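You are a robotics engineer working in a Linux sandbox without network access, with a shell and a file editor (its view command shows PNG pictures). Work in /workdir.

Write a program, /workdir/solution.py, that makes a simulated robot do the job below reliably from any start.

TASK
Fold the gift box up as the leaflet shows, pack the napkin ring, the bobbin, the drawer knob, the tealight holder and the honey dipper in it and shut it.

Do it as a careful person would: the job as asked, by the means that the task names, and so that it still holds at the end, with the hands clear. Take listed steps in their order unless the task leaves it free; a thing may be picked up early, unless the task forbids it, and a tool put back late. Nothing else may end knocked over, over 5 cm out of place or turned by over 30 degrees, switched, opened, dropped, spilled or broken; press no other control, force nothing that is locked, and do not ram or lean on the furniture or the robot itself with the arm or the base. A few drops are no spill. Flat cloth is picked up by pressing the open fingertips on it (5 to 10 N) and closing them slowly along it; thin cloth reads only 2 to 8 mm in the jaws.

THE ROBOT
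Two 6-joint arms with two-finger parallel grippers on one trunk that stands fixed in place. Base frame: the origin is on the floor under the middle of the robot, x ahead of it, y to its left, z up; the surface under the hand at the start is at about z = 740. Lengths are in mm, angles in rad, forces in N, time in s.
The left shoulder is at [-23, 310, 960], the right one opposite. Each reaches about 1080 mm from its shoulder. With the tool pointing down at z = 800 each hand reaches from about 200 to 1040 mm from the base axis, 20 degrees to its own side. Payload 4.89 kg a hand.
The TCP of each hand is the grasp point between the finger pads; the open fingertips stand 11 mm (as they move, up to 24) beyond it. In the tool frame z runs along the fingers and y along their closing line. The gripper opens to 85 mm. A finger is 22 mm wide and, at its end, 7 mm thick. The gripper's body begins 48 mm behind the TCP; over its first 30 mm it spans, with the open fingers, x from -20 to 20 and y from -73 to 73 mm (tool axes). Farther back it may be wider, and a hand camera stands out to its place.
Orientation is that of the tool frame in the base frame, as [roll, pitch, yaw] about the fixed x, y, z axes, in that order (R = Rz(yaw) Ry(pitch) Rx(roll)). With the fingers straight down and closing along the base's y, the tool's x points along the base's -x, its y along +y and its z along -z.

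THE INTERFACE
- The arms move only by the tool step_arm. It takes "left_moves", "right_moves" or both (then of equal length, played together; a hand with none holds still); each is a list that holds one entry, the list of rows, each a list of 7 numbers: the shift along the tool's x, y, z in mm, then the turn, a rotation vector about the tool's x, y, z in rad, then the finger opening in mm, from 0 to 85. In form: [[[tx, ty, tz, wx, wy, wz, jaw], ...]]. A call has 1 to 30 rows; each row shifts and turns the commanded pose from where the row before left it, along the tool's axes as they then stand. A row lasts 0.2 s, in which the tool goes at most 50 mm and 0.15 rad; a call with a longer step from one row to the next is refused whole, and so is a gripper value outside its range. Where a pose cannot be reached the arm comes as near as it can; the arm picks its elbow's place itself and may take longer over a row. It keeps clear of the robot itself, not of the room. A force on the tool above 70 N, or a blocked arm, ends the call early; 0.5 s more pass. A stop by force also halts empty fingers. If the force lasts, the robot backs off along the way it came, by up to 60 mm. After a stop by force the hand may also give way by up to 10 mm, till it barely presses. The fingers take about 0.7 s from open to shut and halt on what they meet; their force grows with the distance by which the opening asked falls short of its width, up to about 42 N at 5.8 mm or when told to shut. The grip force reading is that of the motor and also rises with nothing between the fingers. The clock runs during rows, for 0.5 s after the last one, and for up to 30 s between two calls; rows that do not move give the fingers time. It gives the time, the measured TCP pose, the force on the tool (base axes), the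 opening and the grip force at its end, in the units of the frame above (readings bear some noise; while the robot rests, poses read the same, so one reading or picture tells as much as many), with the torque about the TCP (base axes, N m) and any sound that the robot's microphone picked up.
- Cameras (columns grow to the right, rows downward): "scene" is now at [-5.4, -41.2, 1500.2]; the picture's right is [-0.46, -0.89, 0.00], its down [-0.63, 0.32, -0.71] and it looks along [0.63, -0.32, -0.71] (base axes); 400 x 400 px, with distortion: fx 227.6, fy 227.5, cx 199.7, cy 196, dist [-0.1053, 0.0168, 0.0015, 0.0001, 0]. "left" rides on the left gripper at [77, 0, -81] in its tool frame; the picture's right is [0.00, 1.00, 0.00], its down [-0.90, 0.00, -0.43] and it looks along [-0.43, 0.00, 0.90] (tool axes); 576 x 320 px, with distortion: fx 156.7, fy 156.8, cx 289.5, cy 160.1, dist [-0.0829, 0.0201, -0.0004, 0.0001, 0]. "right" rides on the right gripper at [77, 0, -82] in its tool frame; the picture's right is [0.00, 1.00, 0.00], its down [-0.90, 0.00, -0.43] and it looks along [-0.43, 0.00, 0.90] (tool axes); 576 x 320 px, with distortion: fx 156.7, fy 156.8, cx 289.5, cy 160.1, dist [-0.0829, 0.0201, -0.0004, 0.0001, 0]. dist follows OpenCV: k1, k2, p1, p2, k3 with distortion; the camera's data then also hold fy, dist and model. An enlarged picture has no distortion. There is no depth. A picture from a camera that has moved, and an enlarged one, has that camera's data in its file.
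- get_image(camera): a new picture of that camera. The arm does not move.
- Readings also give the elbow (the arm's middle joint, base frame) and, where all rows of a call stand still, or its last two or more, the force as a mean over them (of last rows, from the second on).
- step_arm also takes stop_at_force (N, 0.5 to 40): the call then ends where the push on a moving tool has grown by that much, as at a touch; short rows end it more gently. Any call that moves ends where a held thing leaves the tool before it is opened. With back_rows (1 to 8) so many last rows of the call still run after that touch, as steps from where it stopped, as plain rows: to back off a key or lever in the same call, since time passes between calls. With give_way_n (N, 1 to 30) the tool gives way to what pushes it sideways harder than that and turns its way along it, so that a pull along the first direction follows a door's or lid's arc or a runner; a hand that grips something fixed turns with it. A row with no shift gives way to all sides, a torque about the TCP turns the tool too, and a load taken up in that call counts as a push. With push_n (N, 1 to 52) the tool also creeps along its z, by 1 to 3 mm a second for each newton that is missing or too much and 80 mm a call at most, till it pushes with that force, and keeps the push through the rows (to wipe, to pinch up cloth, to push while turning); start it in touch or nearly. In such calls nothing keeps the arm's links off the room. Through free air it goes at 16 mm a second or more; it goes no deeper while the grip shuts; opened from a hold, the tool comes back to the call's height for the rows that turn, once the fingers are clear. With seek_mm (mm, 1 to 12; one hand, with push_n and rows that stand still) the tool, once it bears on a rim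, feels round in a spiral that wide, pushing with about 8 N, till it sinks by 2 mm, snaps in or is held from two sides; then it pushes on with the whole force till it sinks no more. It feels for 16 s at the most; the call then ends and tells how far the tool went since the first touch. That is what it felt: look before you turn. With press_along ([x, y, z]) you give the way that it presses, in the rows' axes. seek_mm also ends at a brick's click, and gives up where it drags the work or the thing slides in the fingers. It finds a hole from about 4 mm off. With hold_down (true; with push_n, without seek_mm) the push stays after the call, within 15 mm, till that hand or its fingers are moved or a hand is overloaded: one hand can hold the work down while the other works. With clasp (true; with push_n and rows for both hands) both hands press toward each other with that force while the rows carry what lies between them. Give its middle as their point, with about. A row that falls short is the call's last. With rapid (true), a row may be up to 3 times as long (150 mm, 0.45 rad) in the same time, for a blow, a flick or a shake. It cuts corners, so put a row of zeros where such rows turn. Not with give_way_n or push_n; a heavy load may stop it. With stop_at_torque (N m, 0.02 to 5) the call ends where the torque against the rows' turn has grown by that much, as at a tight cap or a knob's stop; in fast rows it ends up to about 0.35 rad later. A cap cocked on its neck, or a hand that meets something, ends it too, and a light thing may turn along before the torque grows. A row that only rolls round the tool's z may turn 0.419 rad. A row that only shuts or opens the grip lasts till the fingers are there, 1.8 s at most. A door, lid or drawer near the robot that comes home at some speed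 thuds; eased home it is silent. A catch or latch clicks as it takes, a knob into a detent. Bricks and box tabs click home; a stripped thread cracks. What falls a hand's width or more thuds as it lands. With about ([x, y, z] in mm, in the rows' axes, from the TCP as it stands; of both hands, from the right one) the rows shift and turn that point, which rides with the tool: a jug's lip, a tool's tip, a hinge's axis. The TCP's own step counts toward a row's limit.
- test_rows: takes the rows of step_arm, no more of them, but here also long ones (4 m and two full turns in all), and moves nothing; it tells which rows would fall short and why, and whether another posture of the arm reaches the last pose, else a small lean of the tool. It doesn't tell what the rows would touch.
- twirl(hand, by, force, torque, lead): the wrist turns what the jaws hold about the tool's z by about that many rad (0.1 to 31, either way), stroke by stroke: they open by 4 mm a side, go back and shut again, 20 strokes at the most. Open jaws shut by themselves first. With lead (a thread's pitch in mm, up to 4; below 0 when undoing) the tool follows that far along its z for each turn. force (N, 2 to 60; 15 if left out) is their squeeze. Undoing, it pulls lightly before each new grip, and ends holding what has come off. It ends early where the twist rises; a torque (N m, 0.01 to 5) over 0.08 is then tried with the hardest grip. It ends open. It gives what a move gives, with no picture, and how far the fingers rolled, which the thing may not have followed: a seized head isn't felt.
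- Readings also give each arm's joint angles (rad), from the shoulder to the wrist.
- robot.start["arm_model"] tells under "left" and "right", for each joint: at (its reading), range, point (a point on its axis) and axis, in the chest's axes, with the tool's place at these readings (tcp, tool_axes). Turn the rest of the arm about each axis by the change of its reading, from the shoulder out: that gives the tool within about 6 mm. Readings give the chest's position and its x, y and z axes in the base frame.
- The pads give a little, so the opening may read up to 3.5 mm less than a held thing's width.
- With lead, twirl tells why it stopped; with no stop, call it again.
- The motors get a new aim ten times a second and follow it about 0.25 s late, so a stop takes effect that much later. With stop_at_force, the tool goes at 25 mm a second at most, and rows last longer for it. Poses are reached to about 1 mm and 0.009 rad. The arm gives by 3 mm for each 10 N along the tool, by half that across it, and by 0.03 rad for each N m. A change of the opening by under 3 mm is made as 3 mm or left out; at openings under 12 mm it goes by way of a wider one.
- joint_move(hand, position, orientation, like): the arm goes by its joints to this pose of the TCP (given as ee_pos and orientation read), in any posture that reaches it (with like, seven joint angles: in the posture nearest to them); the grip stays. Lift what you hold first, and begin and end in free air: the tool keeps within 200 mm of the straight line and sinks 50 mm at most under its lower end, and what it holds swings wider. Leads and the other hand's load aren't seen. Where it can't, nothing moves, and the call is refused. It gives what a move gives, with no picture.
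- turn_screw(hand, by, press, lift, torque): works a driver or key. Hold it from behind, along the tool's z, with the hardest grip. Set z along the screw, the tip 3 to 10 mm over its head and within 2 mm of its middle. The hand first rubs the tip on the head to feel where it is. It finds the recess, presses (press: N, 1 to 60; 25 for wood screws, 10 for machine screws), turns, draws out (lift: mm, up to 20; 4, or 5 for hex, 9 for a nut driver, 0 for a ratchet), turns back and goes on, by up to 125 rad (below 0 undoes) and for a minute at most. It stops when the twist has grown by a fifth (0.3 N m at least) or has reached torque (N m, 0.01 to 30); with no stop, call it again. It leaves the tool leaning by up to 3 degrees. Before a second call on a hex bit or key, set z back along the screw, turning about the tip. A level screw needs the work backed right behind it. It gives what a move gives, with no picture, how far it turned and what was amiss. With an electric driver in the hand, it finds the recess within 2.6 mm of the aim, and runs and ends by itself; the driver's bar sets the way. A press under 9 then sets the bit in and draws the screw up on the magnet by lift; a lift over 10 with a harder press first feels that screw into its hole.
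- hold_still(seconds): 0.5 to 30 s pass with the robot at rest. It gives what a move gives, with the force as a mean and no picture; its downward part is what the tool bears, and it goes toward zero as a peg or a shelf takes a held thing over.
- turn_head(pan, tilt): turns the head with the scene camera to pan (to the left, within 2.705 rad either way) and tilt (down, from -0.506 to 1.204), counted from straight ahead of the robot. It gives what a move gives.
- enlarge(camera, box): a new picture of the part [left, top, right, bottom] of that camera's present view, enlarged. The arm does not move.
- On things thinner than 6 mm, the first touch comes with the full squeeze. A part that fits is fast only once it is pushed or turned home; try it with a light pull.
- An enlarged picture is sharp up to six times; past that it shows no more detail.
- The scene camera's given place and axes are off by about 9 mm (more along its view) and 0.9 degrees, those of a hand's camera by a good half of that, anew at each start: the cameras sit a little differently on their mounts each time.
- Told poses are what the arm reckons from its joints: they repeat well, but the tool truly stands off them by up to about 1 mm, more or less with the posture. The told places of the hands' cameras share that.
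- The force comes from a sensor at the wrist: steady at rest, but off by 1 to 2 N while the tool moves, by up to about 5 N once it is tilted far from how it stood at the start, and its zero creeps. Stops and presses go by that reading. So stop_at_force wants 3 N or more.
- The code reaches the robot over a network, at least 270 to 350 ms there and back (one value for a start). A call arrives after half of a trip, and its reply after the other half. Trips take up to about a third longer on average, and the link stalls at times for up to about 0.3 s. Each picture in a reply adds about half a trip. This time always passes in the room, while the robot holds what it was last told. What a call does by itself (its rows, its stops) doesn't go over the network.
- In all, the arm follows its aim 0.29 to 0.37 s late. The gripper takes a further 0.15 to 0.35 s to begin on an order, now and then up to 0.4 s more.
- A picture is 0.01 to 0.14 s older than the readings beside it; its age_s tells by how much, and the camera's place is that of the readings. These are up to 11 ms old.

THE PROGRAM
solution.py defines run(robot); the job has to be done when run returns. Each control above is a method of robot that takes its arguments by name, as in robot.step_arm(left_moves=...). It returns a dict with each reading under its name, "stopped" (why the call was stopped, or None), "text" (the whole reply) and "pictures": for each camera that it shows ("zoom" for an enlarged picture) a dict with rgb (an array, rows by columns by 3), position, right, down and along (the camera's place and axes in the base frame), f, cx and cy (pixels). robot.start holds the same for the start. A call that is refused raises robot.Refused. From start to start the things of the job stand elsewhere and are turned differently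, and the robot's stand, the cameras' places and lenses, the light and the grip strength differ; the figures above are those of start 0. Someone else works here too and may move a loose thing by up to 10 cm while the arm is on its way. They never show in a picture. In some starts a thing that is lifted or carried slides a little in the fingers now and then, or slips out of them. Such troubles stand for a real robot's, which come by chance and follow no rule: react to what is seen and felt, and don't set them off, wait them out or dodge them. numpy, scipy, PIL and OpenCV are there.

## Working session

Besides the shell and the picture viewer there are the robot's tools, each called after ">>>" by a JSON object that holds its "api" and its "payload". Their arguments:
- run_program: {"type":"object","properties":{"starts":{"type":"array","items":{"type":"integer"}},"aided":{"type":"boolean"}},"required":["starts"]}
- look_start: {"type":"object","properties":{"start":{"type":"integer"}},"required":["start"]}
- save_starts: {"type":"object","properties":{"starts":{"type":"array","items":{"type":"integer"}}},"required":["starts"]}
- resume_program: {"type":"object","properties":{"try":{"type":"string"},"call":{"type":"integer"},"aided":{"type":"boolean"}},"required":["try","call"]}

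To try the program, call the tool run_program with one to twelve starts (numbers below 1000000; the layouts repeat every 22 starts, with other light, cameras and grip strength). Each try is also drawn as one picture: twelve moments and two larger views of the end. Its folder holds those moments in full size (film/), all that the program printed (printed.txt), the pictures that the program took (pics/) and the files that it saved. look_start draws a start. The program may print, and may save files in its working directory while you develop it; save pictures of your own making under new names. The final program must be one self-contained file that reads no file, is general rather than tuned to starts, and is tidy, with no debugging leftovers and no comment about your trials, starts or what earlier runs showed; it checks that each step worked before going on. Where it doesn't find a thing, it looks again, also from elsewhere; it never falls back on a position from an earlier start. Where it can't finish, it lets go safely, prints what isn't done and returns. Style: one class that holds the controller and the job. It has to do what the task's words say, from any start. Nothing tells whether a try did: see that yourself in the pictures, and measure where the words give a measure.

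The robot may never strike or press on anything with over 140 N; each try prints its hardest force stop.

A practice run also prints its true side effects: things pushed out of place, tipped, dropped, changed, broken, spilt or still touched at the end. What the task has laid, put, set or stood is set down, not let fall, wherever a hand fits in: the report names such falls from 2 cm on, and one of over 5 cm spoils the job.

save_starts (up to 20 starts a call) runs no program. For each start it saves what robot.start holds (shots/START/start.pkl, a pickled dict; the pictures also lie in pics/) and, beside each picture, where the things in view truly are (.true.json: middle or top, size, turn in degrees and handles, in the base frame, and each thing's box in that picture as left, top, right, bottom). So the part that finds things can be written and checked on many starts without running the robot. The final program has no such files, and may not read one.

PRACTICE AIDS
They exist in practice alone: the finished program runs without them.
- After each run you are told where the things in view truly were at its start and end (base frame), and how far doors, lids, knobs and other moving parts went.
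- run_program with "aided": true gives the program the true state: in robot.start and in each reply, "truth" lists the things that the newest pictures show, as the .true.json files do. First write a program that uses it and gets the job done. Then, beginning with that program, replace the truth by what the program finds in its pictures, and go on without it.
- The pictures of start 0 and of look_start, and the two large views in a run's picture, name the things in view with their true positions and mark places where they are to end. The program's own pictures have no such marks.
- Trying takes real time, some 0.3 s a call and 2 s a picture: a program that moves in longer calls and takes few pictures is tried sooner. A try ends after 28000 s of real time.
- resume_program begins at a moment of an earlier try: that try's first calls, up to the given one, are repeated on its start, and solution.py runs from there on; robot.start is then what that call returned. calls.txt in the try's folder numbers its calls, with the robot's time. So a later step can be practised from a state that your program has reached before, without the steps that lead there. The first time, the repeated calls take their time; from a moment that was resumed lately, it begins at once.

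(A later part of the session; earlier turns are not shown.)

```bash
cd /workdir; cat src/b_motion.py
```

```text
class GiftBoxJob:
    """The controller of both arms, what it knows of the table, and the job."""

    def __init__(self, robot):
        self.robot = robot
        self.reading = robot.start
        self.origin, self.axes = 740 * UP, np.eye(3)
        self.folds = dict.fromkeys(PANELS, 0.0)
        self.aim = {hand: self.base_pose(hand) for hand in HANDS}
        self.holder = None
        self.mounts = {camera: np.zeros(6) for camera in (*HANDS, "scene")}
        self.edge, self.top, self.clutter = None, None, None
        self.things = {}
        self.clicks = 0
        self.settled, self.trusting = None, False
        self.rocked = False    # whether the base may be up in the air, after the lid was held flat
        self.whim, self.dice = 0, np.random.default_rng(0)    # after a failure the choice of postures is varied

    # ----- readings and moves -----

    def to_base(self, pose):
        return self.origin + self.axes @ pose[0], self.axes @ pose[1], pose[2]

    def to_box(self, pose):
        return (pose[0] - self.origin) @ self.axes, self.axes.T @ pose[1], pose[2]

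    def base_pose(self, hand):
        axes = Rotation.from_euler("xyz", self.reading[hand + "_orientation"]).as_matrix()
        return np.array(self.reading[hand + "_ee_pos"]), axes, float(np.clip(self.reading[hand + "_opening"], 0, 85))

    def pose(self, hand):
        return self.to_box(self.base_pose(hand))

    def aimed(self, hand):
        return self.to_box(self.aim[hand])

    def force(self, hand):
        return self.reading[hand + "_wrist_force"] @ self.axes

    def joints(self, hand, poses=None):
        return joints_for(hand, [self.to_base(pose) for pose in poses or [self.pose(hand)]])

    def resync(self, hand):
        self.aim[hand] = (*self.base_pose(hand)[:2], self.aim[hand][2])

    def call(self, control, **arguments):
        reply = getattr(self.robot, control)(**arguments)
        if "left_ee_pos" in reply:
            self.reading = reply
        self.clicks += reply["text"].count("click")
        return reply

    def play(self, paths, **options):
        """Sends one row for each pose of each hand's path; returns why the robot stopped, if it did."""
        length = max(map(len, paths.values()))
        paths = {hand: path + path[-1:] * (length - len(path)) for hand, path in paths.items()}
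        if self.holder in paths:
            self.holder = None
        first = 0
        while first < length:
            moves = {}
            for hand, path in paths.items():
                rows = []
                for pose in map(self.to_base, path[first:first + 30]):
                    place, axes, _ = self.aim[hand]
                    twist = Rotation.from_matrix(axes.T @ pose[1]).as_rotvec()
                    rows.append([float(v) for v in (*(pose[0] - place) @ axes, *twist, pose[2])])
                    self.aim[hand] = pose
                moves[hand + "_moves"] = [rows]
            reply = self.call("step_arm", **moves, **options)
            stop = reply["stopped"] or ""
            short = re.search(r"row (\d+): [^;]*; short by ([\d.]+) mm and ([\d.]+) rad", reply["text"])
            if not stop and not short:
                first += 30
                continue
            for hand in paths:
                self.resync(hand)
            if "passed its limit" in stop or "blocked" in stop:
                raise Trouble("a hand ran into something")
            if short and (float(short[2]) > 15 or float(short[3]) > 0.12):
                raise Trouble("a hand could not reach its place")
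            if "left the tool" in stop and not options.get("rapid"):
                first += int(re.search(r"row (\d+)", stop)[1]) - 1
            elif short and "force" not in stop:
                first = 1 + min(range(first + int(short[1]) - 1, min(first + 30, length)),
                                key=lambda k: sum(np.linalg.norm(path[k][0] - self.pose(hand)[0]) for hand, path in paths.items()))
            else:
                return stop
            for hand, path in paths.items():
                lead = between(self.aimed(hand), path[first:first + 1], 12)[:-1]
                if lead:
                    self.play({hand: lead})
        return None

    def stroke(self, hand, *legs, **options):
        """Moves a hand along legs, each the longest row and then the poses to go through."""
        path = [self.aimed(hand)]
        for step, *poses in legs:
            path += between(path[-1], poses, step)
        return self.play({hand: path[1:]}, **options)

    # ----- keeping clear -----

    def slope(self):
        """The angle at which the open lid stands, seen from the back wall's crease."""
        return self.folds["back wall"] + 0.75 * self.folds["lid"]

    def lid_held_flat(self):
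        """The folds while a hand presses the lid to the table, which rocks the base up."""
        return {"base": self.slope(), "back wall": self.slope(), "lid": 0}

    def obstacles(self, *states, without=None):
        """Capsules around the things and along the edges of raised panels, as they stand or in other states of the folds."""
        ends = [np.zeros((2, 3))]
        for state in states or [{}] + [self.lid_held_flat()] * self.rocked:
            frames = panel_frames({**self.folds, **state})
            for name in PANELS:
                corners = outline_of(name, frames)
                if corners[:, 2].max() > 8:
                    corners = corners @ self.axes.T + self.origin
                    ends += list(np.stack([corners, np.roll(corners, 1, 0)], 1))
                    if name == "lid":
                        ends += [corners[[0, 2]], corners[[1, 3]]]
        capsules = [(edge, 2) for edge in np.unique(np.round(ends), axis=0)]
        capsules += [capsule_of(name, *place) for name, place in self.things.items() if name != without]
        return np.array([c[0] for c in capsules]), np.array([c[1] for c in capsules])

    def room(self, q, ends, obstacles=None):
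        """How far each posture stays from joint stops, the arm itself, its stand, the table and what is on it."""
        high = ends[..., 2] - self.origin[2]
        stand = np.maximum(ends[..., 0] - 160, ends[..., 2] - 797) - RADII[:, None]
        table = high if self.edge is None else np.clip(self.edge[1] - 10 - ends @ self.edge[0], high, high + 25)
        rooms = [400 * np.minimum(q - JOINT_LOW, JOINT_HIGH - q).min(1), 100 * q[:, 2] ** 2 - 3,
                 stand[:, 3:].min((1, 2)), (table - RADII[:, None])[:, :FINGERS - 2].min((1, 2)),
                 gaps(ends[:, 6:11], RADII[6:11], ends[:, [0, 1, 3]], RADII[[0, 1, 3]])]
        if self.clutter is not None:
            away = sample(self.clutter, cell_of(np.nan_to_num(ends)).reshape(len(q), -1, 2), 500).reshape(high.shape)
            rooms.append((np.maximum(0.87 * away + 0.5 * np.maximum(high - 30, 0), high - 330) - RADII[:, None]).min((1, 2)))
        if obstacles is not None:
            rooms.append(gaps(ends[:, 1:], RADII[1:], *obstacles))
        return np.nan_to_num(np.min(rooms, 0), nan=-99)

    def postures(self, hand, poses, obstacles=None):
        """Joint angles, shape and room of an arm for each pose."""
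        q = self.joints(hand, poses)
        shapes = arm_shape(hand, q, [pose[2] for pose in poses])[2]
        return q, shapes, self.room(q, shapes, obstacles)

    def workable(self, hand, ways, obstacles=None):
        """For each way (a list of poses) that a hand can follow: its index, shapes, room and the travel to its start."""
        if not ways:
            return []
        found, now = [], self.joints(hand)[0]
        q, shapes, rooms = self.postures(hand, [pose for way in ways for pose in way], obstacles)
        for index, rows in enumerate(np.split(np.arange(len(q)), np.cumsum([len(way) for way in ways])[:-1])):
            if rooms[rows].min() > 0 and np.abs(np.diff(q[rows], axis=0)).max(initial=0) < 2:
                effort = np.abs(q[rows[0]] - now).max() + self.whim * self.dice.random()
                found.append((index, shapes[rows], rooms[rows].min(), effort))
        return found

    def choose(self, ways, costs):
        """The hand and the way of working alone that leave the most room for the least cost and travel."""
        scores, obstacles = [], self.obstacles()
        for hand in HANDS:
            clear = {index: room for index, _, room, _ in self.workable(hand, [way[:2] for way in ways], obstacles)}
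            scores += [(min(room, clear[index], 24) - effort - costs[index], hand, index)
                       for index, _, room, effort in self.workable(hand, ways) if index in clear]
        if not scores:
            raise Trouble("neither hand can work there")
        return max(scores)[1:]

    def is_free(self, courses, standing, jaws, obstacles, margin=34):
        """Whether the hands can follow these courses at the same time while the rest stand as given."""
        length = max(map(len, courses.values()))
        shapes, least = {}, []
        for hand in HANDS:
            q = np.vstack([standing[hand], *courses.get(hand, [])])
            q = np.column_stack([np.interp(np.arange(0, length + 0.1, 1 / 3), range(len(q)), c) for c in q.T])
            shapes[hand] = arm_shape(hand, q, jaws[hand])[2]
            if hand in courses:
                tips = shapes[hand][:, FINGERS:, 0, 2].min(1) - self.origin[2] - 45
                least.append((np.minimum(self.room(q, shapes[hand], obstacles), tips), min(14, 0.7 * margin)))
        least.append((gaps(shapes["left"], RADII, shapes["right"], RADII), margin))
        return all(room.min() >= min(wanted, room[0] - 2, room[-1] - 2) for room, wanted in least)

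    def route(self, hand, standing, goal, jaws, obstacles, margin):
        """A free course for one hand: straight, by way of one other posture, or backing off at both ends."""
        start = standing[hand]
        middle = (start + goal) / 2
        ways = [[start, goal]]
        detours = [np.array([pan, -back, 0.3 * back, -0.7 * back, 0, 0]) for back in (0.2, 0.45, 0.8) for pan in (0, -0.3, -0.7, 0.3)]
        ways += [[start, np.r_[(middle + detour)[:5], blend[5]], goal] for detour in detours for blend in (middle, start, goal)]
        backs = [np.array([pan, -back, 1.6 * back, 0.6 * back, 0, 0]) for back in (0.15, 0.4) for pan in (0, -0.25)] + detours[:4]
        ways += [way for back in backs for way in ([start, goal + back, goal], [start, start + back, goal], [start, start + back, goal + back, goal])]
        for way in ways:
            course = joint_course(hand, way)
            if self.is_free({hand: course}, standing, jaws, obstacles, margin):
                return course
        return None

    def resting(self, hand):
        """A pose high on the hand's own side, out of the other hand's way."""
        return self.to_box((np.array([400, -560.0 * SIDE[hand], 1130]), tool_axes(-UP, y=Y), self.aim[hand][2]))

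    def travel(self, goals):
        """Takes hands through free air to their goal poses, together where they can."""
        if self.holder in goals:
            self.let_go()
        obstacles = self.obstacles()
        jaws = {hand: max(self.aim[hand][2], goals.get(hand, self.aim[hand])[2]) for hand in HANDS}
        start = {hand: self.joints(hand)[0] for hand in HANDS}
        ends = {hand: self.joints(hand, [pose])[0] for hand, pose in goals.items()}
        if any(np.isnan(q).any() for q in ends.values()):
            raise Trouble("a place is out of reach")
        stages = [{hand: joint_course(hand, [start[hand], q]) for hand, q in ends.items()}]
        if not self.is_free(stages[0], start, jaws, obstacles) or self.meet({**start, **ends}, jaws):
            orders = [[(hand, ends[hand]) for hand in order] for order in itertools.permutations(ends)]
            for hand in HANDS:
                if hand != self.holder and OTHER[hand] in ends:
                    aside = (hand, self.joints(hand, [self.resting(hand)])[0])
                    orders.append([aside, (OTHER[hand], ends[OTHER[hand]])] + [(hand, ends.get(hand))] * (hand in ends))
            for margin, order in itertools.product((34, 12), orders):
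                standing, stages = dict(start), []
                for hand, q in order:
                    course = self.route(hand, standing, q, jaws, obstacles, margin)
                    standing[hand] = q
                    if course is None or self.meet(standing, jaws):
                        break
                    stages.append({hand: course})
                else:
                    break
            else:
                raise Trouble("there is no free way for the arms")
        for stage in stages:
            paths = {}
            for hand, course in stage.items():
                tcp, axes, _ = arm_shape(hand, np.vstack([course, course[-1]]))
                paths[hand] = [self.to_box((*pose, goals.get(hand, self.aim[hand])[2])) for pose in zip(tcp, axes)]
            stop = self.play(paths, rapid=True)
            if stop:
                raise Trouble("a move was stopped: " + stop)
            for hand in stage:
                if np.linalg.norm(self.base_pose(hand)[0] - self.aim[hand][0]) > 2:
                    self.resync(hand)

    @staticmethod
    def meet(standing, jaws):
        left, right = (arm_shape(hand, standing[hand], jaws[hand])[2] for hand in HANDS)
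        return gaps(left, RADII, right, RADII)[0] < 0

    # ----- one hand holds, the other works -----

    def clear_of(self, pose):
        """The pose lifted clear of the box's walls and, beyond them, of the sloping lid."""
        return hover(pose, 85 + np.clip(contact(pose)[1] - 101.7, 0, 280) * sin(min(self.slope(), 40)))

    def let_go(self):
        """Lifts the hands that are down at the box, the holding one last."""
        for hand in sorted(HANDS, key=lambda hand: hand == self.holder):
            if self.clear_of(self.pose(hand))[0][2] > self.pose(hand)[0][2] + 15:
                self.resync(hand)
                pose = self.aimed(hand)
                self.stroke(hand, (30, with_lid(hover(pose, 85), self.slope()) if hand == self.holder else self.clear_of(pose)))
                self.resync(hand)

    def lower(self, hand, *poses):
        """Takes a hand down gently through poses in which it should touch nothing."""
        if self.stroke(hand, (5, *poses), stop_at_force=8):
            raise Trouble("something is in a hand's way")

    def press(self, hand, force):
        """Has a hand press down and go on pressing."""
        along = [float(v) for v in -UP @ self.aim[hand][1]]
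        for _ in range(3):
            self.play({hand: [self.aimed(hand)] * 4}, push_n=force, hold_down=True, press_along=along)
            self.resync(hand)
            self.holder = hand
            if self.force(hand)[2] > 0.5 * force - 3:
                return
        raise Trouble("the holding hand found nothing to press on")

    def plan(self, ways, costs, spots, sweeps):
        """Chooses a hand, a way for it to work (a list of poses) and a pose for the other hand to hold the box in."""
        best, obstacles = (0, None), self.obstacles(*sweeps)
        holds = [touching(np.array([*spot, CARD]), axes) for spot in spots for axes in HOLDING]
        for hand in HANDS:
            works, other = self.workable(hand, ways), OTHER[hand]
            q, shape, room = self.postures(other, holds)
            _, above, room_above = self.postures(other, [with_lid(hover(pose, 85), self.slope()) for pose in holds])
            keep = np.flatnonzero(np.minimum(room, room_above) > 0)
            if not works or not len(keep):
                continue
            room = np.min([room[keep], room_above[keep], gaps(shape[keep], RADII + SLACK, *obstacles), gaps(above[keep], RADII, *self.obstacles())], 0)
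            effort = np.abs(q[keep] - self.joints(other)).max(1) + self.whim * self.dice.random(len(keep))
            for index, work, work_room, work_effort in works:
                worth = 100 - effort - work_effort - costs[index]
                hopeful = np.flatnonzero((room > 0) & (worth + np.minimum(room, min(work_room, 24)) > best[0] + 0.5))
                if not len(hopeful):
                    continue
                apart = np.minimum(gaps(shape[keep[hopeful], None], RADII + np.maximum(SLACK, 0), work[None], RADII + np.maximum(SLACK, 0)).min(1),
                                   gaps(above[keep[hopeful]], RADII, work[:1], RADII))
                least = np.minimum(np.minimum(room[hopeful], apart - 6), min(work_room, 24))
                score = np.where(least > 0, worth[hopeful] + least, 0)
                if score.max() > best[0]:
                    best = (score.max(), (hand, index, holds[keep[hopeful[score.argmax()]]]))
                    self.note = least[score.argmax()]
        if best[1] is None:
            raise Trouble("the two hands find no room to work together")
        return best[1]

    def set_up(self, way, options, spots, force, sweeps=(), cost=lambda option: 0):
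        """Puts one hand down on the box and the other at the start of way(option); returns that hand and option."""
        ways = [way(option) for option in options]
        hand, index, hold = self.plan(ways, [cost(option) for option in options], spots, sweeps)
        self.travel({hand: ways[index][0], OTHER[hand]: with_lid(hover(hold, 85), self.slope())})
        self.check_place()
        self.rocked = spots is LID_SPOTS
        self.lower(OTHER[hand], *[with_lid(shifted(hold, 5 * UP), angle) for angle in np.linspace(self.slope(), 0, 4)])
        self.press(OTHER[hand], force)
        self.S('held')
        return hand, options[index]
```

```bash
cd /workdir; cat src/c_eyes.py
```

```text
    # ----- seeing -----

    def look(self, camera):
        """A picture with its camera's place, and the part of it that the arms leave clear."""
        picture = self.call("enlarge", camera=camera, box=FRAMING[camera])["pictures"]["zoom"]
        view = {"camera": camera, "rgb": cv2.GaussianBlur(picture["rgb"].astype(np.float32), (0, 0), 0.7),
                "place": np.array(picture["position"]), "f": picture["f"], "centre": np.array([picture["cx"], picture["cy"]]),
                "axes": np.column_stack([picture[key] for key in ("right", "down", "along")])}
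        solids = []
        for hand in HANDS:
            ends = arm_shape(hand, self.joints(hand), self.aim[hand][2] and self.reading[hand + "_opening"])[2][0]
            first = FINGERS - 2 if hand == camera else 0
            solids += [(pair[:, None] + (radius + 4) * AROUND).reshape(-1, 3) for pair, radius in zip(ends[first:], RADII[first:])]
        view["clear"] = 1 - shadow(view, self.mounts[camera], solids)
        return view

    def view_of(self, target, distance, sight=-UP, wide=None, hands=HANDS):
        """Takes a hand to where its camera sees target, as nearly as can be along sight, and looks."""
        poses = [(target - distance * axes @ SIGHT - axes @ CAMERA, axes, 85) for axes in LOOKING]
        costs = np.array([np.degrees(np.arccos(min(1, pose[1] @ SIGHT @ unit(sight)))) / 5 for pose in poses])
        costs += 0 if wide is None else np.array([4 - 4 * pose[1][:, 1] @ wide for pose in poses])
        found, obstacles = [], self.obstacles()
        for hand in hands:
            q, shapes, room = self.postures(hand, poses, obstacles)
            room = np.minimum(room, shapes[:, FINGERS:, 0, 2].min(1) - self.origin[2] - 50)
            effort = np.abs(q - self.joints(hand)).max(1)
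            found += [(costs[k] + effort[k], hand, k) for k in np.flatnonzero(room > 18)]
        for _, hand, k in sorted(found)[:6]:
            try:
                self.travel({hand: poses[k], OTHER[hand]: self.resting(OTHER[hand])})
                return self.look(hand)
            except Trouble:
                continue
        return None

    def frames(self, folds=None, origin=None, axes=None):
        """The panels' turns and shifts into the base frame."""
        origin, axes = (self.origin, self.axes) if origin is None else (origin, axes)
        return {name: (axes @ rotation, origin + axes @ shift) for name, (rotation, shift) in panel_frames(folds or self.folds).items()}

    def fit_box(self, views, loose=(), calibrate=False):
        """Fits the box's place and loose folds to its outline in the views; keeps them if the outline bears them out."""
        names = [name for name in PANELS if name in loose or abs(self.folds[name]) > 4 or name == "lid" and self.slope() > 10]
        cameras = sorted({view["camera"] for view in views})
        spread = np.r_[40, 40, 0.5 if calibrate else 0.01, 8, [8 if name in loose else 2.5 for name in names],
                       np.tile(np.repeat([5, 0.01] if calibrate else [1.3, 0.002], 3), len(cameras))]
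        panels, points, _ = rim_points()

        def state(x):
            x = x * spread
            folds = {**self.folds, **{name: self.folds[name] + change for name, change in zip(names, x[4:])}}
            mounts = {**self.mounts, **{c: self.mounts[c] + change for c, change in zip(cameras, x[4 + len(names):].reshape(-1, 6))}}
            return folds, self.origin + x[:3], turn(UP, x[3]) @ self.axes, mounts

        def misses(x):
            *box, mounts = state(x)
            frames = self.frames(*box)
            return np.concatenate([((project(view, mounts[view["camera"]], placed(frames, panels[k], points[k])) - edge) * normals).sum(1)
                                   for view, (k, normals, edge, _) in zip(views, matches)])
        x = np.zeros(len(spread))
        for reach in (14, 8, 4, 3):
            *box, mounts = state(x)
            matches = [match_outline(view, mounts[view["camera"]], self.frames(*box), reach) for view in views]
            miss = misses(x)
            slopes = np.column_stack([(misses(x + step) - miss) / 1e-3 for step in 1e-3 * np.eye(len(x))])
            for _ in range(5):
                weights = 0.3 / (1 + (miss / (0.25 * reach)) ** 2)
                certainty = slopes.T @ (slopes * weights[:, None]) + np.eye(len(x))
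                step = np.linalg.solve(certainty, slopes.T @ (weights * miss) + x)
                x, miss = x - step, miss - slopes @ step
        doubt = spread * np.sqrt(np.diag(np.linalg.inv(certainty)))
        agreed = [(np.abs(part) < 1.3).sum() for part in np.split(miss, np.cumsum([len(m[0]) for m in matches])[:-1])]
        self.note = (list(zip(agreed, [m[3] for m in matches])), doubt[[0, 1, 3]], [doubt[4 + names.index(n)] for n in loose])
        if any(count < 0.55 * m[3] - 12 for count, m in zip(agreed, matches)) or sum(agreed) < 50 or (doubt[[0, 1, 3]] > [3, 3, 0.8]).any():
            return False
        folds, self.origin, self.axes, mounts = state(x)
        self.folds.update({name: folds[name] for name in loose})
        if calibrate:
            self.mounts = mounts
        return True

    def seek_box(self, views, span):
        """Finds the box afresh in the views, turned by up to span either way."""
        for step in (4, 2):
            headings = heading_of(self.axes[:, 0]) + np.arange(-span, span + 1, step)
            share, origin, heading = search_box(views, self.mounts, self.folds, self.origin, headings)
            if share < 0.25:
                return False
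            self.origin, self.axes, span = origin, turn(UP, heading), 4
        return True

    def corners(self):
        return outline_of("base", panel_frames({})) @ self.axes.T + self.origin

    def shift_from(self, corners):
        return np.linalg.norm(self.corners() - corners, axis=1).max()

    def check_place(self):
        """Makes sure that the hands' cameras show the box where it is thought to be."""
        place, before = (self.origin, self.axes), self.corners()
        there = self.trusting or self.fit_box([self.look(hand) for hand in HANDS]) and self.shift_from(before) < 8
        (self.origin, self.axes), self.trusting = place, False
        if not there:
            raise Astray("the box is not where it was")

    def inspect(self, guesses=(), y=80, first_sight=-UP):
        """Looks at the box, that far along it, for its place and the angles of the panels that are guessed."""
        self.let_go()
        self.folds.update(guesses)
        sloping = bool(10 < self.slope() < 70)
        y, loose = min(y, 170), {*guesses, *("back wall", "lid") * sloping}
        for sight, distance in ((first_sight, 300), (-UP, 400), (Y - 2 * UP, 380), (X - 2 * UP, 440), (-Y - 2 * UP, 380)):
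            view = self.view_of(y * Y, distance + max(60 * (not guesses), 80 * sloping), sight, Y)
            if view and self.rocked and self.scan_fold(view, "base") > 0.5 * self.slope():
                self.press_base()
                continue
            self.rocked &= not view
            for afresh in (False, True) * bool(view):
                self.folds.update(guesses)
                if afresh and not self.seek_box([view], 40):
                    break
                if guesses:
                    self.fit_box([view], loose)
                for name in guesses:
                    self.folds[name] = self.scan_fold(view, name)
                if self.fit_box([view], loose):
                    return
        raise Trouble("the box is not to be seen")

    def scan_fold(self, view, name):
        """The angle at which a panel best covers the card in a picture; an ear over the flat card shows by its darker face."""
        mount, light = self.mounts[view["camera"]], view["rgb"].sum(-1)
        card = np.clip((warmth(view["rgb"]) - 0.06) * 30, -1, 1) * view["clear"] * (light > 60)
        flat = [solid for other, solid in zip(PANELS, panel_solids(self.frames())) if other != name and np.ptp(solid[:, 2]) < 12]
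        dark = np.clip((0.88 - light / cv2.morphologyEx(light + 1, cv2.MORPH_CLOSE, np.ones((25, 25)))) * 12, -1, 1)
        dark *= view["clear"] * shadow(view, mount, flat) * ("ear" in name)

        def score(angle):
            solids = panel_solids(self.frames({**self.folds, name: angle}))
            own = shadow(view, mount, [solids[list(PANELS).index(name)]])
            return (shadow(view, mount, solids) * card).sum() + (own * dark).sum() - 0.5 * abs(angle - self.folds[name])
        return max(range(-72 if "ear" in name else 0, 130, 3), key=score)

    def survey(self):
        """Finds the blank, learns from it how the cameras sit, and maps the table."""
        self.origin = 700 * X + 740 * UP
        for pan in (None, 0.0, 0.7, -0.7):
            if pan is not None:
                self.travel({hand: self.resting(hand) for hand in HANDS})
                self.call("turn_head", pan=pan, tilt=0.75)
            glances = [self.look(camera) for camera in ("scene", *HANDS)]
            if not self.seek_box(glances, 180):
                continue
            views = []
            for hand, (y, distance, sight, wide) in itertools.product(HANDS, SURVEY):
                views.append(self.view_of(y * Y, distance, np.array(sight), np.array(wide), [hand]))
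            views = [view for view in views if view] + [self.look("scene")]
            if self.seek_box(views, 40) and self.fit_box(views, calibrate=True):
                self.map_table(views)
                along = np.cross(UP, self.edge[0])
                for far in (330, 560):    # the table where the lid will lie, and behind it
                    target = (self.workplace() + far * along + 40 * self.edge[0] - self.origin) @ self.axes
                    views += [view for view in [self.view_of(target, 400, wide=along @ self.axes)] if view]
                self.map_table(views)
                return self.find_things(THINGS, views)
        raise Trouble("the blank is not to be seen")

    def map_table(self, views):
        """Maps the table's front edge, its free top, and how far each place is from other things that stand on it."""
        apart = distance_from(footprint(self.folds, self.origin, self.axes))
        looks = bare_table([overhead(view, self.mounts[view["camera"]], self.origin[2]) for view in views], (apart > 20) & (apart < 150))
        bare = np.nansum(looks, 0) > 0.45 * np.isfinite(looks).sum(0)
        labels = cv2.connectedComponents(cv2.morphologyEx(bare.astype(np.uint8), cv2.MORPH_OPEN, disc(10)) | (apart < 16))[1]
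        top = labels == labels[apart == 0][0]
        self.edge = normal, offset = strongest_edge(looks, (apart < 25) | (apart > 400) | (distance_from(top) > 20), np.arange(-80, 80, 0.5))
        depth, along = GRID @ normal[:2] - offset, GRID @ np.cross(UP, normal)[:2]
        beyond = (depth < 8) | (along < np.percentile(along[top & (depth > 30)], 1) + 8)
        free = cv2.morphologyEx((top | beyond).astype(np.uint8), cv2.MORPH_CLOSE, disc(45))
        self.top = (free > 0) & ~beyond
        self.clutter = distance_from(1 - free) - distance_from(free)

    def spot_things(self, names, views, area):
        """The patches of wood in an area that the other things do not account for."""
        known = [capsule_of(name, *place) for name, place in self.things.items() if name not in names]
        return wooden_things(views, self.mounts, self.frames(), self.origin[2] + 13, area, known)

    def find_things(self, names, views=()):
        """Looks over the table until each of these things is found."""
        views, last = list(views), [self.thing(name)[0][:2] for name in names if name in self.things]
        self.things = {name: place for name, place in self.things.items() if name not in names}
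        for x, y in (*last, (100, -330), (0, 0), (220, -330), (0, -450), (0, 330), (250, 0), (-100, -330)):
            views += [view for view in [self.view_of(np.array([x, y, 0]), 360)] if view]
            patches = self.spot_things(names, views, distance_from(self.top) < 20)
            costs = np.array([[unlikeness(name, patch) + np.linalg.norm(patch["centre"] - self.origin) / 1000 for patch in patches] for name in names])
            rows, columns = linear_sum_assignment(costs)
            self.note = costs[rows, columns]; self.S('things %s' % self.note)
            if len(rows) == len(names) and costs[rows, columns].max() < 2.6 + 0.1 * len(views):
                self.things.update({name: (patches[k]["centre"], patches[k]["heading"]) for name, k in zip(names, columns)})
                return
        raise Trouble("not all the things are to be seen")

    def refind(self, name, views, reach=45):
        """Takes a thing's place from close views; returns how far it was from where it was thought to be."""
        centre, heading = self.things[name]
        patches = self.spot_things([name], views, np.linalg.norm(GRID - centre[:2], axis=-1) < reach + THINGS[name][0] / 2 + 12)
        costs = [unlikeness(name, patch) + np.linalg.norm(patch["centre"] - centre) / reach for patch in patches]
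        self.note = costs
        if min(costs, default=9) > 3:
            return np.inf
        patch = patches[np.argmin(costs)]
        self.things[name] = patch["centre"], patch["heading"]
        return np.linalg.norm(capsule_of(name, *self.things[name])[0][:, None] - capsule_of(name, centre, heading)[0], axis=-1).min(1).max()
```

```bash
cd /workdir; cat src/d_move.py
```

```text
    # ----- moving the things and the blank -----

    def thing(self, name):
        """A thing's centre and heading in the box's frame."""
        centre, heading = self.things[name]
        return (centre - self.origin) @ self.axes, heading - heading_of(self.axes[:, 0])

    def grips(self, name, floor):
        """Poses for taking a thing, each with its cost and the heading that the closing fingers give to the thing."""
        (length, width, *_), (centre, lying) = THINGS[name], self.thing(name)
        grips, long = [], length > width
        twists = [twist for twist in (20, -20, 40, -40) if long and self.gap_to_others(name, centre, lying + twist) > 0]
        for heading, tilt, way, twist in itertools.product(range(0, 360, 20), (0, 15, 25, 35, 45, 58), (1, -1), (0, *twists)):
            axes = leaning(heading, tilt, 90 - 90 * way)
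            if long:
                axes = tool_axes(axes[:, 2], x=way * level(lying + twist))
            if abs(axes[2, 1]) < 0.13 and (tilt or (heading == 0 if long else way > 0)):
                jaw = min(85, width + 24 + 0.9 * abs(twist))
                tip, aim = floor + 2.5 + 11 * abs(axes[2, 0]) + jaw / 2 * abs(axes[2, 1]), floor + (10 if long else 15)
                place = centre + (aim - 13) * UP + axes[:, 2] * ((tip - aim) / axes[2, 2] - TIP)
                cost = tilt / 6 + 10 * (tilt > 45) + 30 * abs(axes[2, 1]) + abs(twist) / 3
                grips += [((place + slide * level(lying), axes, jaw), cost + abs(slide) / 3, lying + twist) for slide in (0, 25, -25)[:1 + 2 * long]]
        return grips

    def plan_carry(self, name, places):
        """A hand with the poses in which it takes a thing and sets it down at one of the places (centre, headings, cost)."""
        (centre, lying), width, obstacles = self.thing(name), THINGS[name][1], self.obstacles(without=name)
        floor = CARD * (sample(distance_from(footprint(self.folds, self.origin, self.axes)), cell_of(self.things[name][0][None, None]))[0, 0] < 30)
        grips = self.grips(name, floor)
        ways, choices = [[hover(grip[0], 85), grip[0]] for grip in grips], []
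        for hand in HANDS:
            scores = [(min(room, 12) - grips[k][1] - 0.5 * effort, hand, k) for k, _, room, effort in self.workable(hand, ways, obstacles)]
            choices += sorted(scores)[-30:]
        for _, hand, k in sorted(choices, reverse=True):
            take, _, heading = grips[k]
            slide = (contact(take) - centre) @ level(lying) * (heading != lying)
            offset = take[0] - centre + slide * (level(heading) - level(lying))
            options = [(place, turn(UP, angle - heading), cost) for place, angles, cost in places for angle in angles]
            sets = [(place - floor * UP + rotation @ offset, rotation @ take[1], width + 7) for place, rotation, _ in options]
            start = self.joints(hand, [take])[0]
            found = [(min(room, 10) - options[j][2] - 0.7 * np.abs(self.joints(hand, [sets[j]])[0] - start).max(), j)
                     for j, _, room, _ in self.workable(hand, [[hover(pose, 85), pose] for pose in sets], obstacles)]
            if found:
                j = max(found)[1]
                return hand, take, sets[j], heading_of(options[j][1] @ level(heading)), options[j][0]
        raise Trouble(f"no hand can take the {name} to its place")

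    def take_up(self, name, places):
        """Finds a thing from close by and lifts it; returns the plan for carrying it to one of the places."""
        sure = self.is_inside(name)
        for _ in range(5):
            hand, take, *plan = self.plan_carry(name, places())
            self.travel({hand: hover(take, 85), OTHER[hand]: self.resting(OTHER[hand])})
            before, moved = self.things[name][0], self.refind(name, [self.look(hand)]) if not sure else 0
            self.S('refind %s %.1f %s' % (name, moved, self.note))
            if moved == np.inf:    # the fingers may have hidden it
                self.find_things([name])
                sure = np.linalg.norm(self.things[name][0] - before) < 6
            if moved > 4:
                continue
            shut = (*take[:2], 0)
            self.stroke(hand, (25, hover(take, 60 if self.is_inside(name) else 40)))
            if not self.stroke(hand, (5, take), stop_at_force=6):
                self.stroke(hand, (5, shut, shut), (8, shifted(shut, 16 * UP)), (25, hover(shut, 85)))
                self.S('lifted')
                if self.is_holding(hand):
                    return hand, take, *plan
            self.let_go()
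            self.find_things([name])
            sure = self.is_inside(name)
        raise Trouble(f"the {name} could not be taken up")

    def is_holding(self, hand):
        return self.aim[hand][2] == 0 and self.reading[hand + "_opening"] > 5

    def set_down(self, hand, pose):
        """Lowers what a hand holds until it stands, and lets go of it."""
        if not self.stroke(hand, (5, shifted((*pose[:2], 0), 14 * UP)), stop_at_force=7):
            self.stroke(hand, (3, shifted((*pose[:2], 0), -4 * UP)), stop_at_force=3)
        self.S('down')
        here = (*self.pose(hand)[:2], min(85, self.reading[hand + "_opening"] + 12))
        self.stroke(hand, (5, here, here, here), (10, shifted(here, 30 * UP)), (30, hover(here, 85)), (30, (*hover(here, 85)[:2], 85)))

    def carry(self, name, places):
        """Takes a thing to one of the places, and sees where it has come to lie."""
        self.let_go()
        hand, take, put, heading, place = self.take_up(name, places)
        del self.things[name]
        try:
            self.travel({hand: hover((*put[:2], 0), 85)})
        except Trouble:
            put = shifted(self.pose(hand), (take[0] - self.pose(hand)[0]) * UP)
            place = put[0] * [1, 1, 0] + 13 * UP
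        held = self.is_holding(hand)
        if held:
            self.set_down(hand, put)
        self.things[name] = self.origin + self.axes @ place, heading + heading_of(self.axes[:, 0])
        if not held or self.refind(name, [self.peer() if self.is_inside(name) else self.look(hand)]) == np.inf:
            self.find_things([name])
        self.S('set %s %s' % (name, self.thing(name)[0] - place))

    def peer(self):
        """A close view down into the box, which also gives the box's place afresh."""
        view = self.view_of(np.zeros(3), 235, wide=Y)
        if view is None or not self.fit_box([view]):
            self.inspect()
        return view or self.look("scene")

    def is_inside(self, name):
        return self.folds["front wall"] > 80 and np.abs(self.thing(name)[0][:2]).max() < 97

    def gap_to_others(self, name, centre, heading):
        """How far a thing at this place in the box's frame would stay from the other things."""
        ends, radius = capsule_of(name, centre, heading)
        others = [capsule_of(other, *self.thing(other)) for other in self.things if other != name]
        return gaps(ends[None], np.array([radius]), np.array([c[0] for c in others]), np.array([c[1] for c in others]))

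    def least_of(self, field, name, centre, heading):
        """The least value of a map of distances under a thing at this place in the box's frame."""
        ends, radius = capsule_of(name, centre, heading)
        return sample(field, cell_of(np.linspace(*ends, 3) @ self.axes.T + self.origin)[None]).min() - radius

    def free_places(self, name, apart, near):
        """Places for a thing on the bare table, well apart from the box and the other things, the nearest to near first."""
        found, inland = [], distance_from(~self.top)
        for dx, dy in sorted(itertools.product(range(-400, 401, 25), repeat=2), key=np.linalg.norm):
            place = np.array([near[0] + dx, near[1] + dy, 13])
            angles = [a for a in self.thing(name)[1] + np.arange(0, 360, 45) if self.least_of(apart, name, place, a) > 52
                      and self.least_of(inland, name, place, a) > 25 and self.gap_to_others(name, place, a) > 30]
            reach = min(np.linalg.norm(self.origin + self.axes @ place - shoulder(hand)) for hand in HANDS)
            if angles and reach < 1040:
                found.append((place, angles, np.hypot(dx, dy) / 40 + max(0, reach - 880) / 20))
            if len(found) == 30:
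                break
        return found

    def clear_way(self, moves=()):
        """Takes the things away from where the box will lie after these moves, and from its way there."""
        now = footprint(self.folds, self.origin, self.axes)
        shapes = [footprint(self.folds, *place) for move in moves for place in move[2][1:]] or [now]
        apart = np.minimum(distance_from(shapes[-1]), distance_from(np.max(shapes, 0)) + 20)
        for kind, amount, ((origin, axes), *_) in moves:
            if kind == "swing":
                finger = origin + axes @ (self.swing_point(amount[0]) + 23 * X)
                apart = np.minimum(apart, np.linalg.norm(GRID - finger[:2], axis=-1).astype(np.float32))
        for _ in range(10):
            gap, name = min([(self.least_of(apart, name, *self.thing(name)), name) for name in self.things if not self.is_inside(name)], default=(99, ""))
            if gap > 36:
                return
            self.carry(name, lambda: self.free_places(name, np.minimum(apart, distance_from(now) + 20), self.thing(name)[0]))
        raise Trouble("the things could not be moved out of the way")

    def workplace(self):
        """The place for the box's base: where both hands reach it, with its left panels over the table's edge."""
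        normal, offset = self.edge
        return (offset + 88) * normal - (135 + 140 * normal[1]) * np.cross(UP, normal) + self.origin[2] * UP

    def swing_point(self, pivot):
        """The point of the blank's right edge that, when pushed, turns it about the pivot."""
        name = "right side" if pivot > 0 else "right lid wing"
        flat, raised = SWINGS[pivot]
        return np.array([*(flat if self.folds[name] < 8 else raised), 0])

    def misplacement(self, origin, axes):
        """For the blank at this place: how far it has to go inward, along the table's edge and round; 0 where it is near enough."""
        normal, goal = self.edge[0], self.workplace()
        skew = wrapped(heading_of(normal) - heading_of(axes[:, 0]))
        skew *= abs(skew) > 2.4 and self.folds["back wall"] < 10
        inward = (goal - origin - (286 * (skew < 0) - 100 * (skew > 0)) * axes[:, 1]) @ normal
        slide = (goal - origin) @ np.cross(UP, normal)
        return inward * (abs(inward) > (20 if skew else 7)), (slide - 12 * np.sign(slide)) * (abs(slide) > 27), skew

    def moves_from(self, origin, axes):
        """The drags and swings that the blank has room for at this place.

        Each is its kind, a shift or a turn about a pivot, and the blank's places on the way.
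        """
        normal, offset = self.edge
        inward, slide, skew = self.misplacement(origin, axes)
        shifts = {(inward, slide), (inward, 0), (0, slide), (inward / 2, 0), (-35, 0), (0, 60), (0, -60)} - {(0, 0)}
        shifts = [a * normal + b * np.cross(UP, normal) for a, b in shifts]
        moves = [("drag", shift, [(origin + k * shift, axes) for k in (0, 0.3, 0.6, 1)]) for shift in shifts]
        for angle, pivot in itertools.product(np.clip(skew, -24, 24) * np.array([1, 0.5]), SWINGS):
            finger = origin + axes @ (self.swing_point(pivot) + 23 * X)
            if pivot * skew < 0 and sample(self.clutter, cell_of(finger)[None, None]) > 38:
                turned = [turn(UP, k * angle) @ axes for k in (0, 0.3, 0.6, 1)]
                moves.append(("swing", (pivot, angle), [(origin + pivot * (axes - new)[:, 1], new) for new in turned]))

        def allowed(places):
            overlap = [(footprint(self.folds, *place) * (self.clutter < 12)).sum() for place in places]
            return max(overlap) <= overlap[0] + 15 and (places[-1][0] + 75 * places[-1][1][:, 1]) @ normal - offset > 58
        return [move for move in moves if allowed(move[2])]

    def blank_moves(self):
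        """A short series of moves that brings the blank square to the workplace, or as near as can be."""
        def end_of(moves):
            return moves[-1][2][-1] if moves else (self.origin, self.axes)

        def to_go(moves):
            inward, slide, skew = self.misplacement(*end_of(moves))
            return np.sqrt(np.hypot(inward, slide) / 60) + np.sqrt(abs(skew) / 10)
        waiting, tried = [[]], []
        while waiting and len(tried) < 40 and (not tried or to_go(tried[-1])):
            waiting.sort(key=lambda moves: 0.7 * len(moves) + to_go(moves))
            tried.append(waiting.pop(0))
            waiting += [tried[-1] + [move] for move in self.moves_from(*end_of(tried[-1]))]
        return min(tried, key=lambda moves: 0.1 * len(moves) + to_go(moves))

    def work_alone(self, ways, costs):
        """Takes a hand to the start of one of the ways; returns the hand and that way."""
        hand, index = self.choose(ways, costs)
        self.travel({hand: ways[index][0], OTHER[hand]: self.resting(OTHER[hand])})
        self.check_place()
        return hand, ways[index]

    def drag_blank(self, shift):
        """Presses a finger on the base and drags the blank; the finger slides on by about a quarter."""
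        shift = shift @ self.axes * min(1, 260 / np.linalg.norm(shift))
        options = list(itertools.product((0, -60, 60), (0, -50, 50), range(0, 360, 30), (0, 20, 35), (0, 180)))
        starts = [touching(np.array([x, y, 8]) - 0.12 * unit(shift) * min(np.linalg.norm(shift), 100), leaning(*angles)) for x, y, *angles in options]
        ways = [[hover(start, 80), start, shifted(start, 1.24 * shift), hover(shifted(start, 1.24 * shift), 80)] for start in starts]
        hand, way = self.work_alone(ways, [tilt / 6 + np.hypot(x, y) / 10 for x, y, _, tilt, _ in options])
        self.lower(hand, way[1])
        self.press(hand, 12)
        along = [float(v) for v in -UP @ self.aim[hand][1]]
        self.stroke(hand, (10, shifted(self.aimed(hand), way[2][0] - way[1][0])), push_n=12, press_along=along)
        self.resync(hand)
        self.stroke(hand, (25, hover(self.aimed(hand), 80)))
        self.origin = self.origin + self.axes @ shift

    def swing_blank(self, pivot, angle):
        """Pushes one end of the blank sideways by its edge, so that it turns about a point near the other end."""
        edge, centre = self.swing_point(pivot), pivot * Y

        def at(axes, turned, gap, height):
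            rotation = turn(UP, turned)
            place, axes, _ = touching(centre + rotation @ (edge + gap * X - centre), rotation @ axes, -rotation[:, 0])
            return hover((place - 20 * UP, axes, 0), height)
        turns = [turn(X, lean) @ tool_axes(-UP, x=way * X) for lean in (0, 20, -20) for way in (1, -1)]
        ways = [[at(axes, 0, 12, 80), at(axes, 0, 12, 4), at(axes, angle, 0, 4), at(axes, angle, 10, 80)] for axes in turns]
        hand, way = self.work_alone(ways, [20 * abs(axes[1, 2]) for axes in turns])
        axes = way[0][1]
        self.lower(hand, way[1])
        self.stroke(hand, (1.5, at(axes, 0, 12, -6)), stop_at_force=3)
        floor = self.pose(hand)[0][2] - at(axes, 0, 12, 0)[0][2] + 0.4
        self.stroke(hand, (8, at(axes, 0, 10, floor), *[at(axes, a, 0, floor) for a in np.linspace(0, angle, 6)], at(axes, angle, 8, 6)), (30, way[3]))
        self.origin, self.axes = self.origin + self.axes @ (centre - turn(UP, angle) @ centre), turn(UP, angle) @ self.axes

    def place_blank(self):
        """Clears the things out of the way and brings the blank to where both hands can work on it."""
        for _ in range(10):
            moves = self.blank_moves()
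            self.S('moves %s' % [m[:2] for m in moves])
            self.clear_way(moves)
            if not moves:
                break
            kind, amount, _ = moves[0]
            self.drag_blank(amount) if kind == "drag" else self.swing_blank(*amount)
            self.inspect()
        self.settled = self.corners()

    def is_packed(self, name, centre, heading, margin=0):
        ends, radius = capsule_of(name, centre, heading)
        return (np.abs(ends[:, :2] - [0, 4]) + radius + margin < [85, 84]).all()

    def pack(self, name):
        """Sets a thing down in the box, clear of the others and of where the wings and the flap will come down."""
        def places():
            found, waiting = [], [other for other in THINGS if other != name and not (other in self.things and self.is_inside(other))]
            for x, y in itertools.product(np.arange(-66, 67, 6), repeat=2):
                place = np.array([x, y, CARD + 13])
                angles = [a for a in range(0, 360, 30) if self.is_packed(name, place, a, 4) and self.gap_to_others(name, place, a) > 3]
                crowding = [(THINGS[name][1] + THINGS[other][1]) / 2 + 12 - np.linalg.norm(place[:2] - SLOTS[other]) for other in waiting]
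                if angles:
                    found.append((place, angles, np.linalg.norm(place[:2] - SLOTS[name]) / 2 + np.maximum(crowding, 0).sum()))
            return sorted(found, key=lambda place: place[2])[:50]
        if name not in self.things:
            self.find_things([name])
        if not self.is_packed(name, *self.thing(name)):
            try:
                self.plan_carry(name, places())
            except Trouble:
                apart = distance_from(footprint(self.folds, self.origin, self.axes))
                self.carry(name, lambda: self.free_places(name, apart, (0, -190)))
            self.carry(name, places)
        return self.is_packed(name, *self.thing(name))
```

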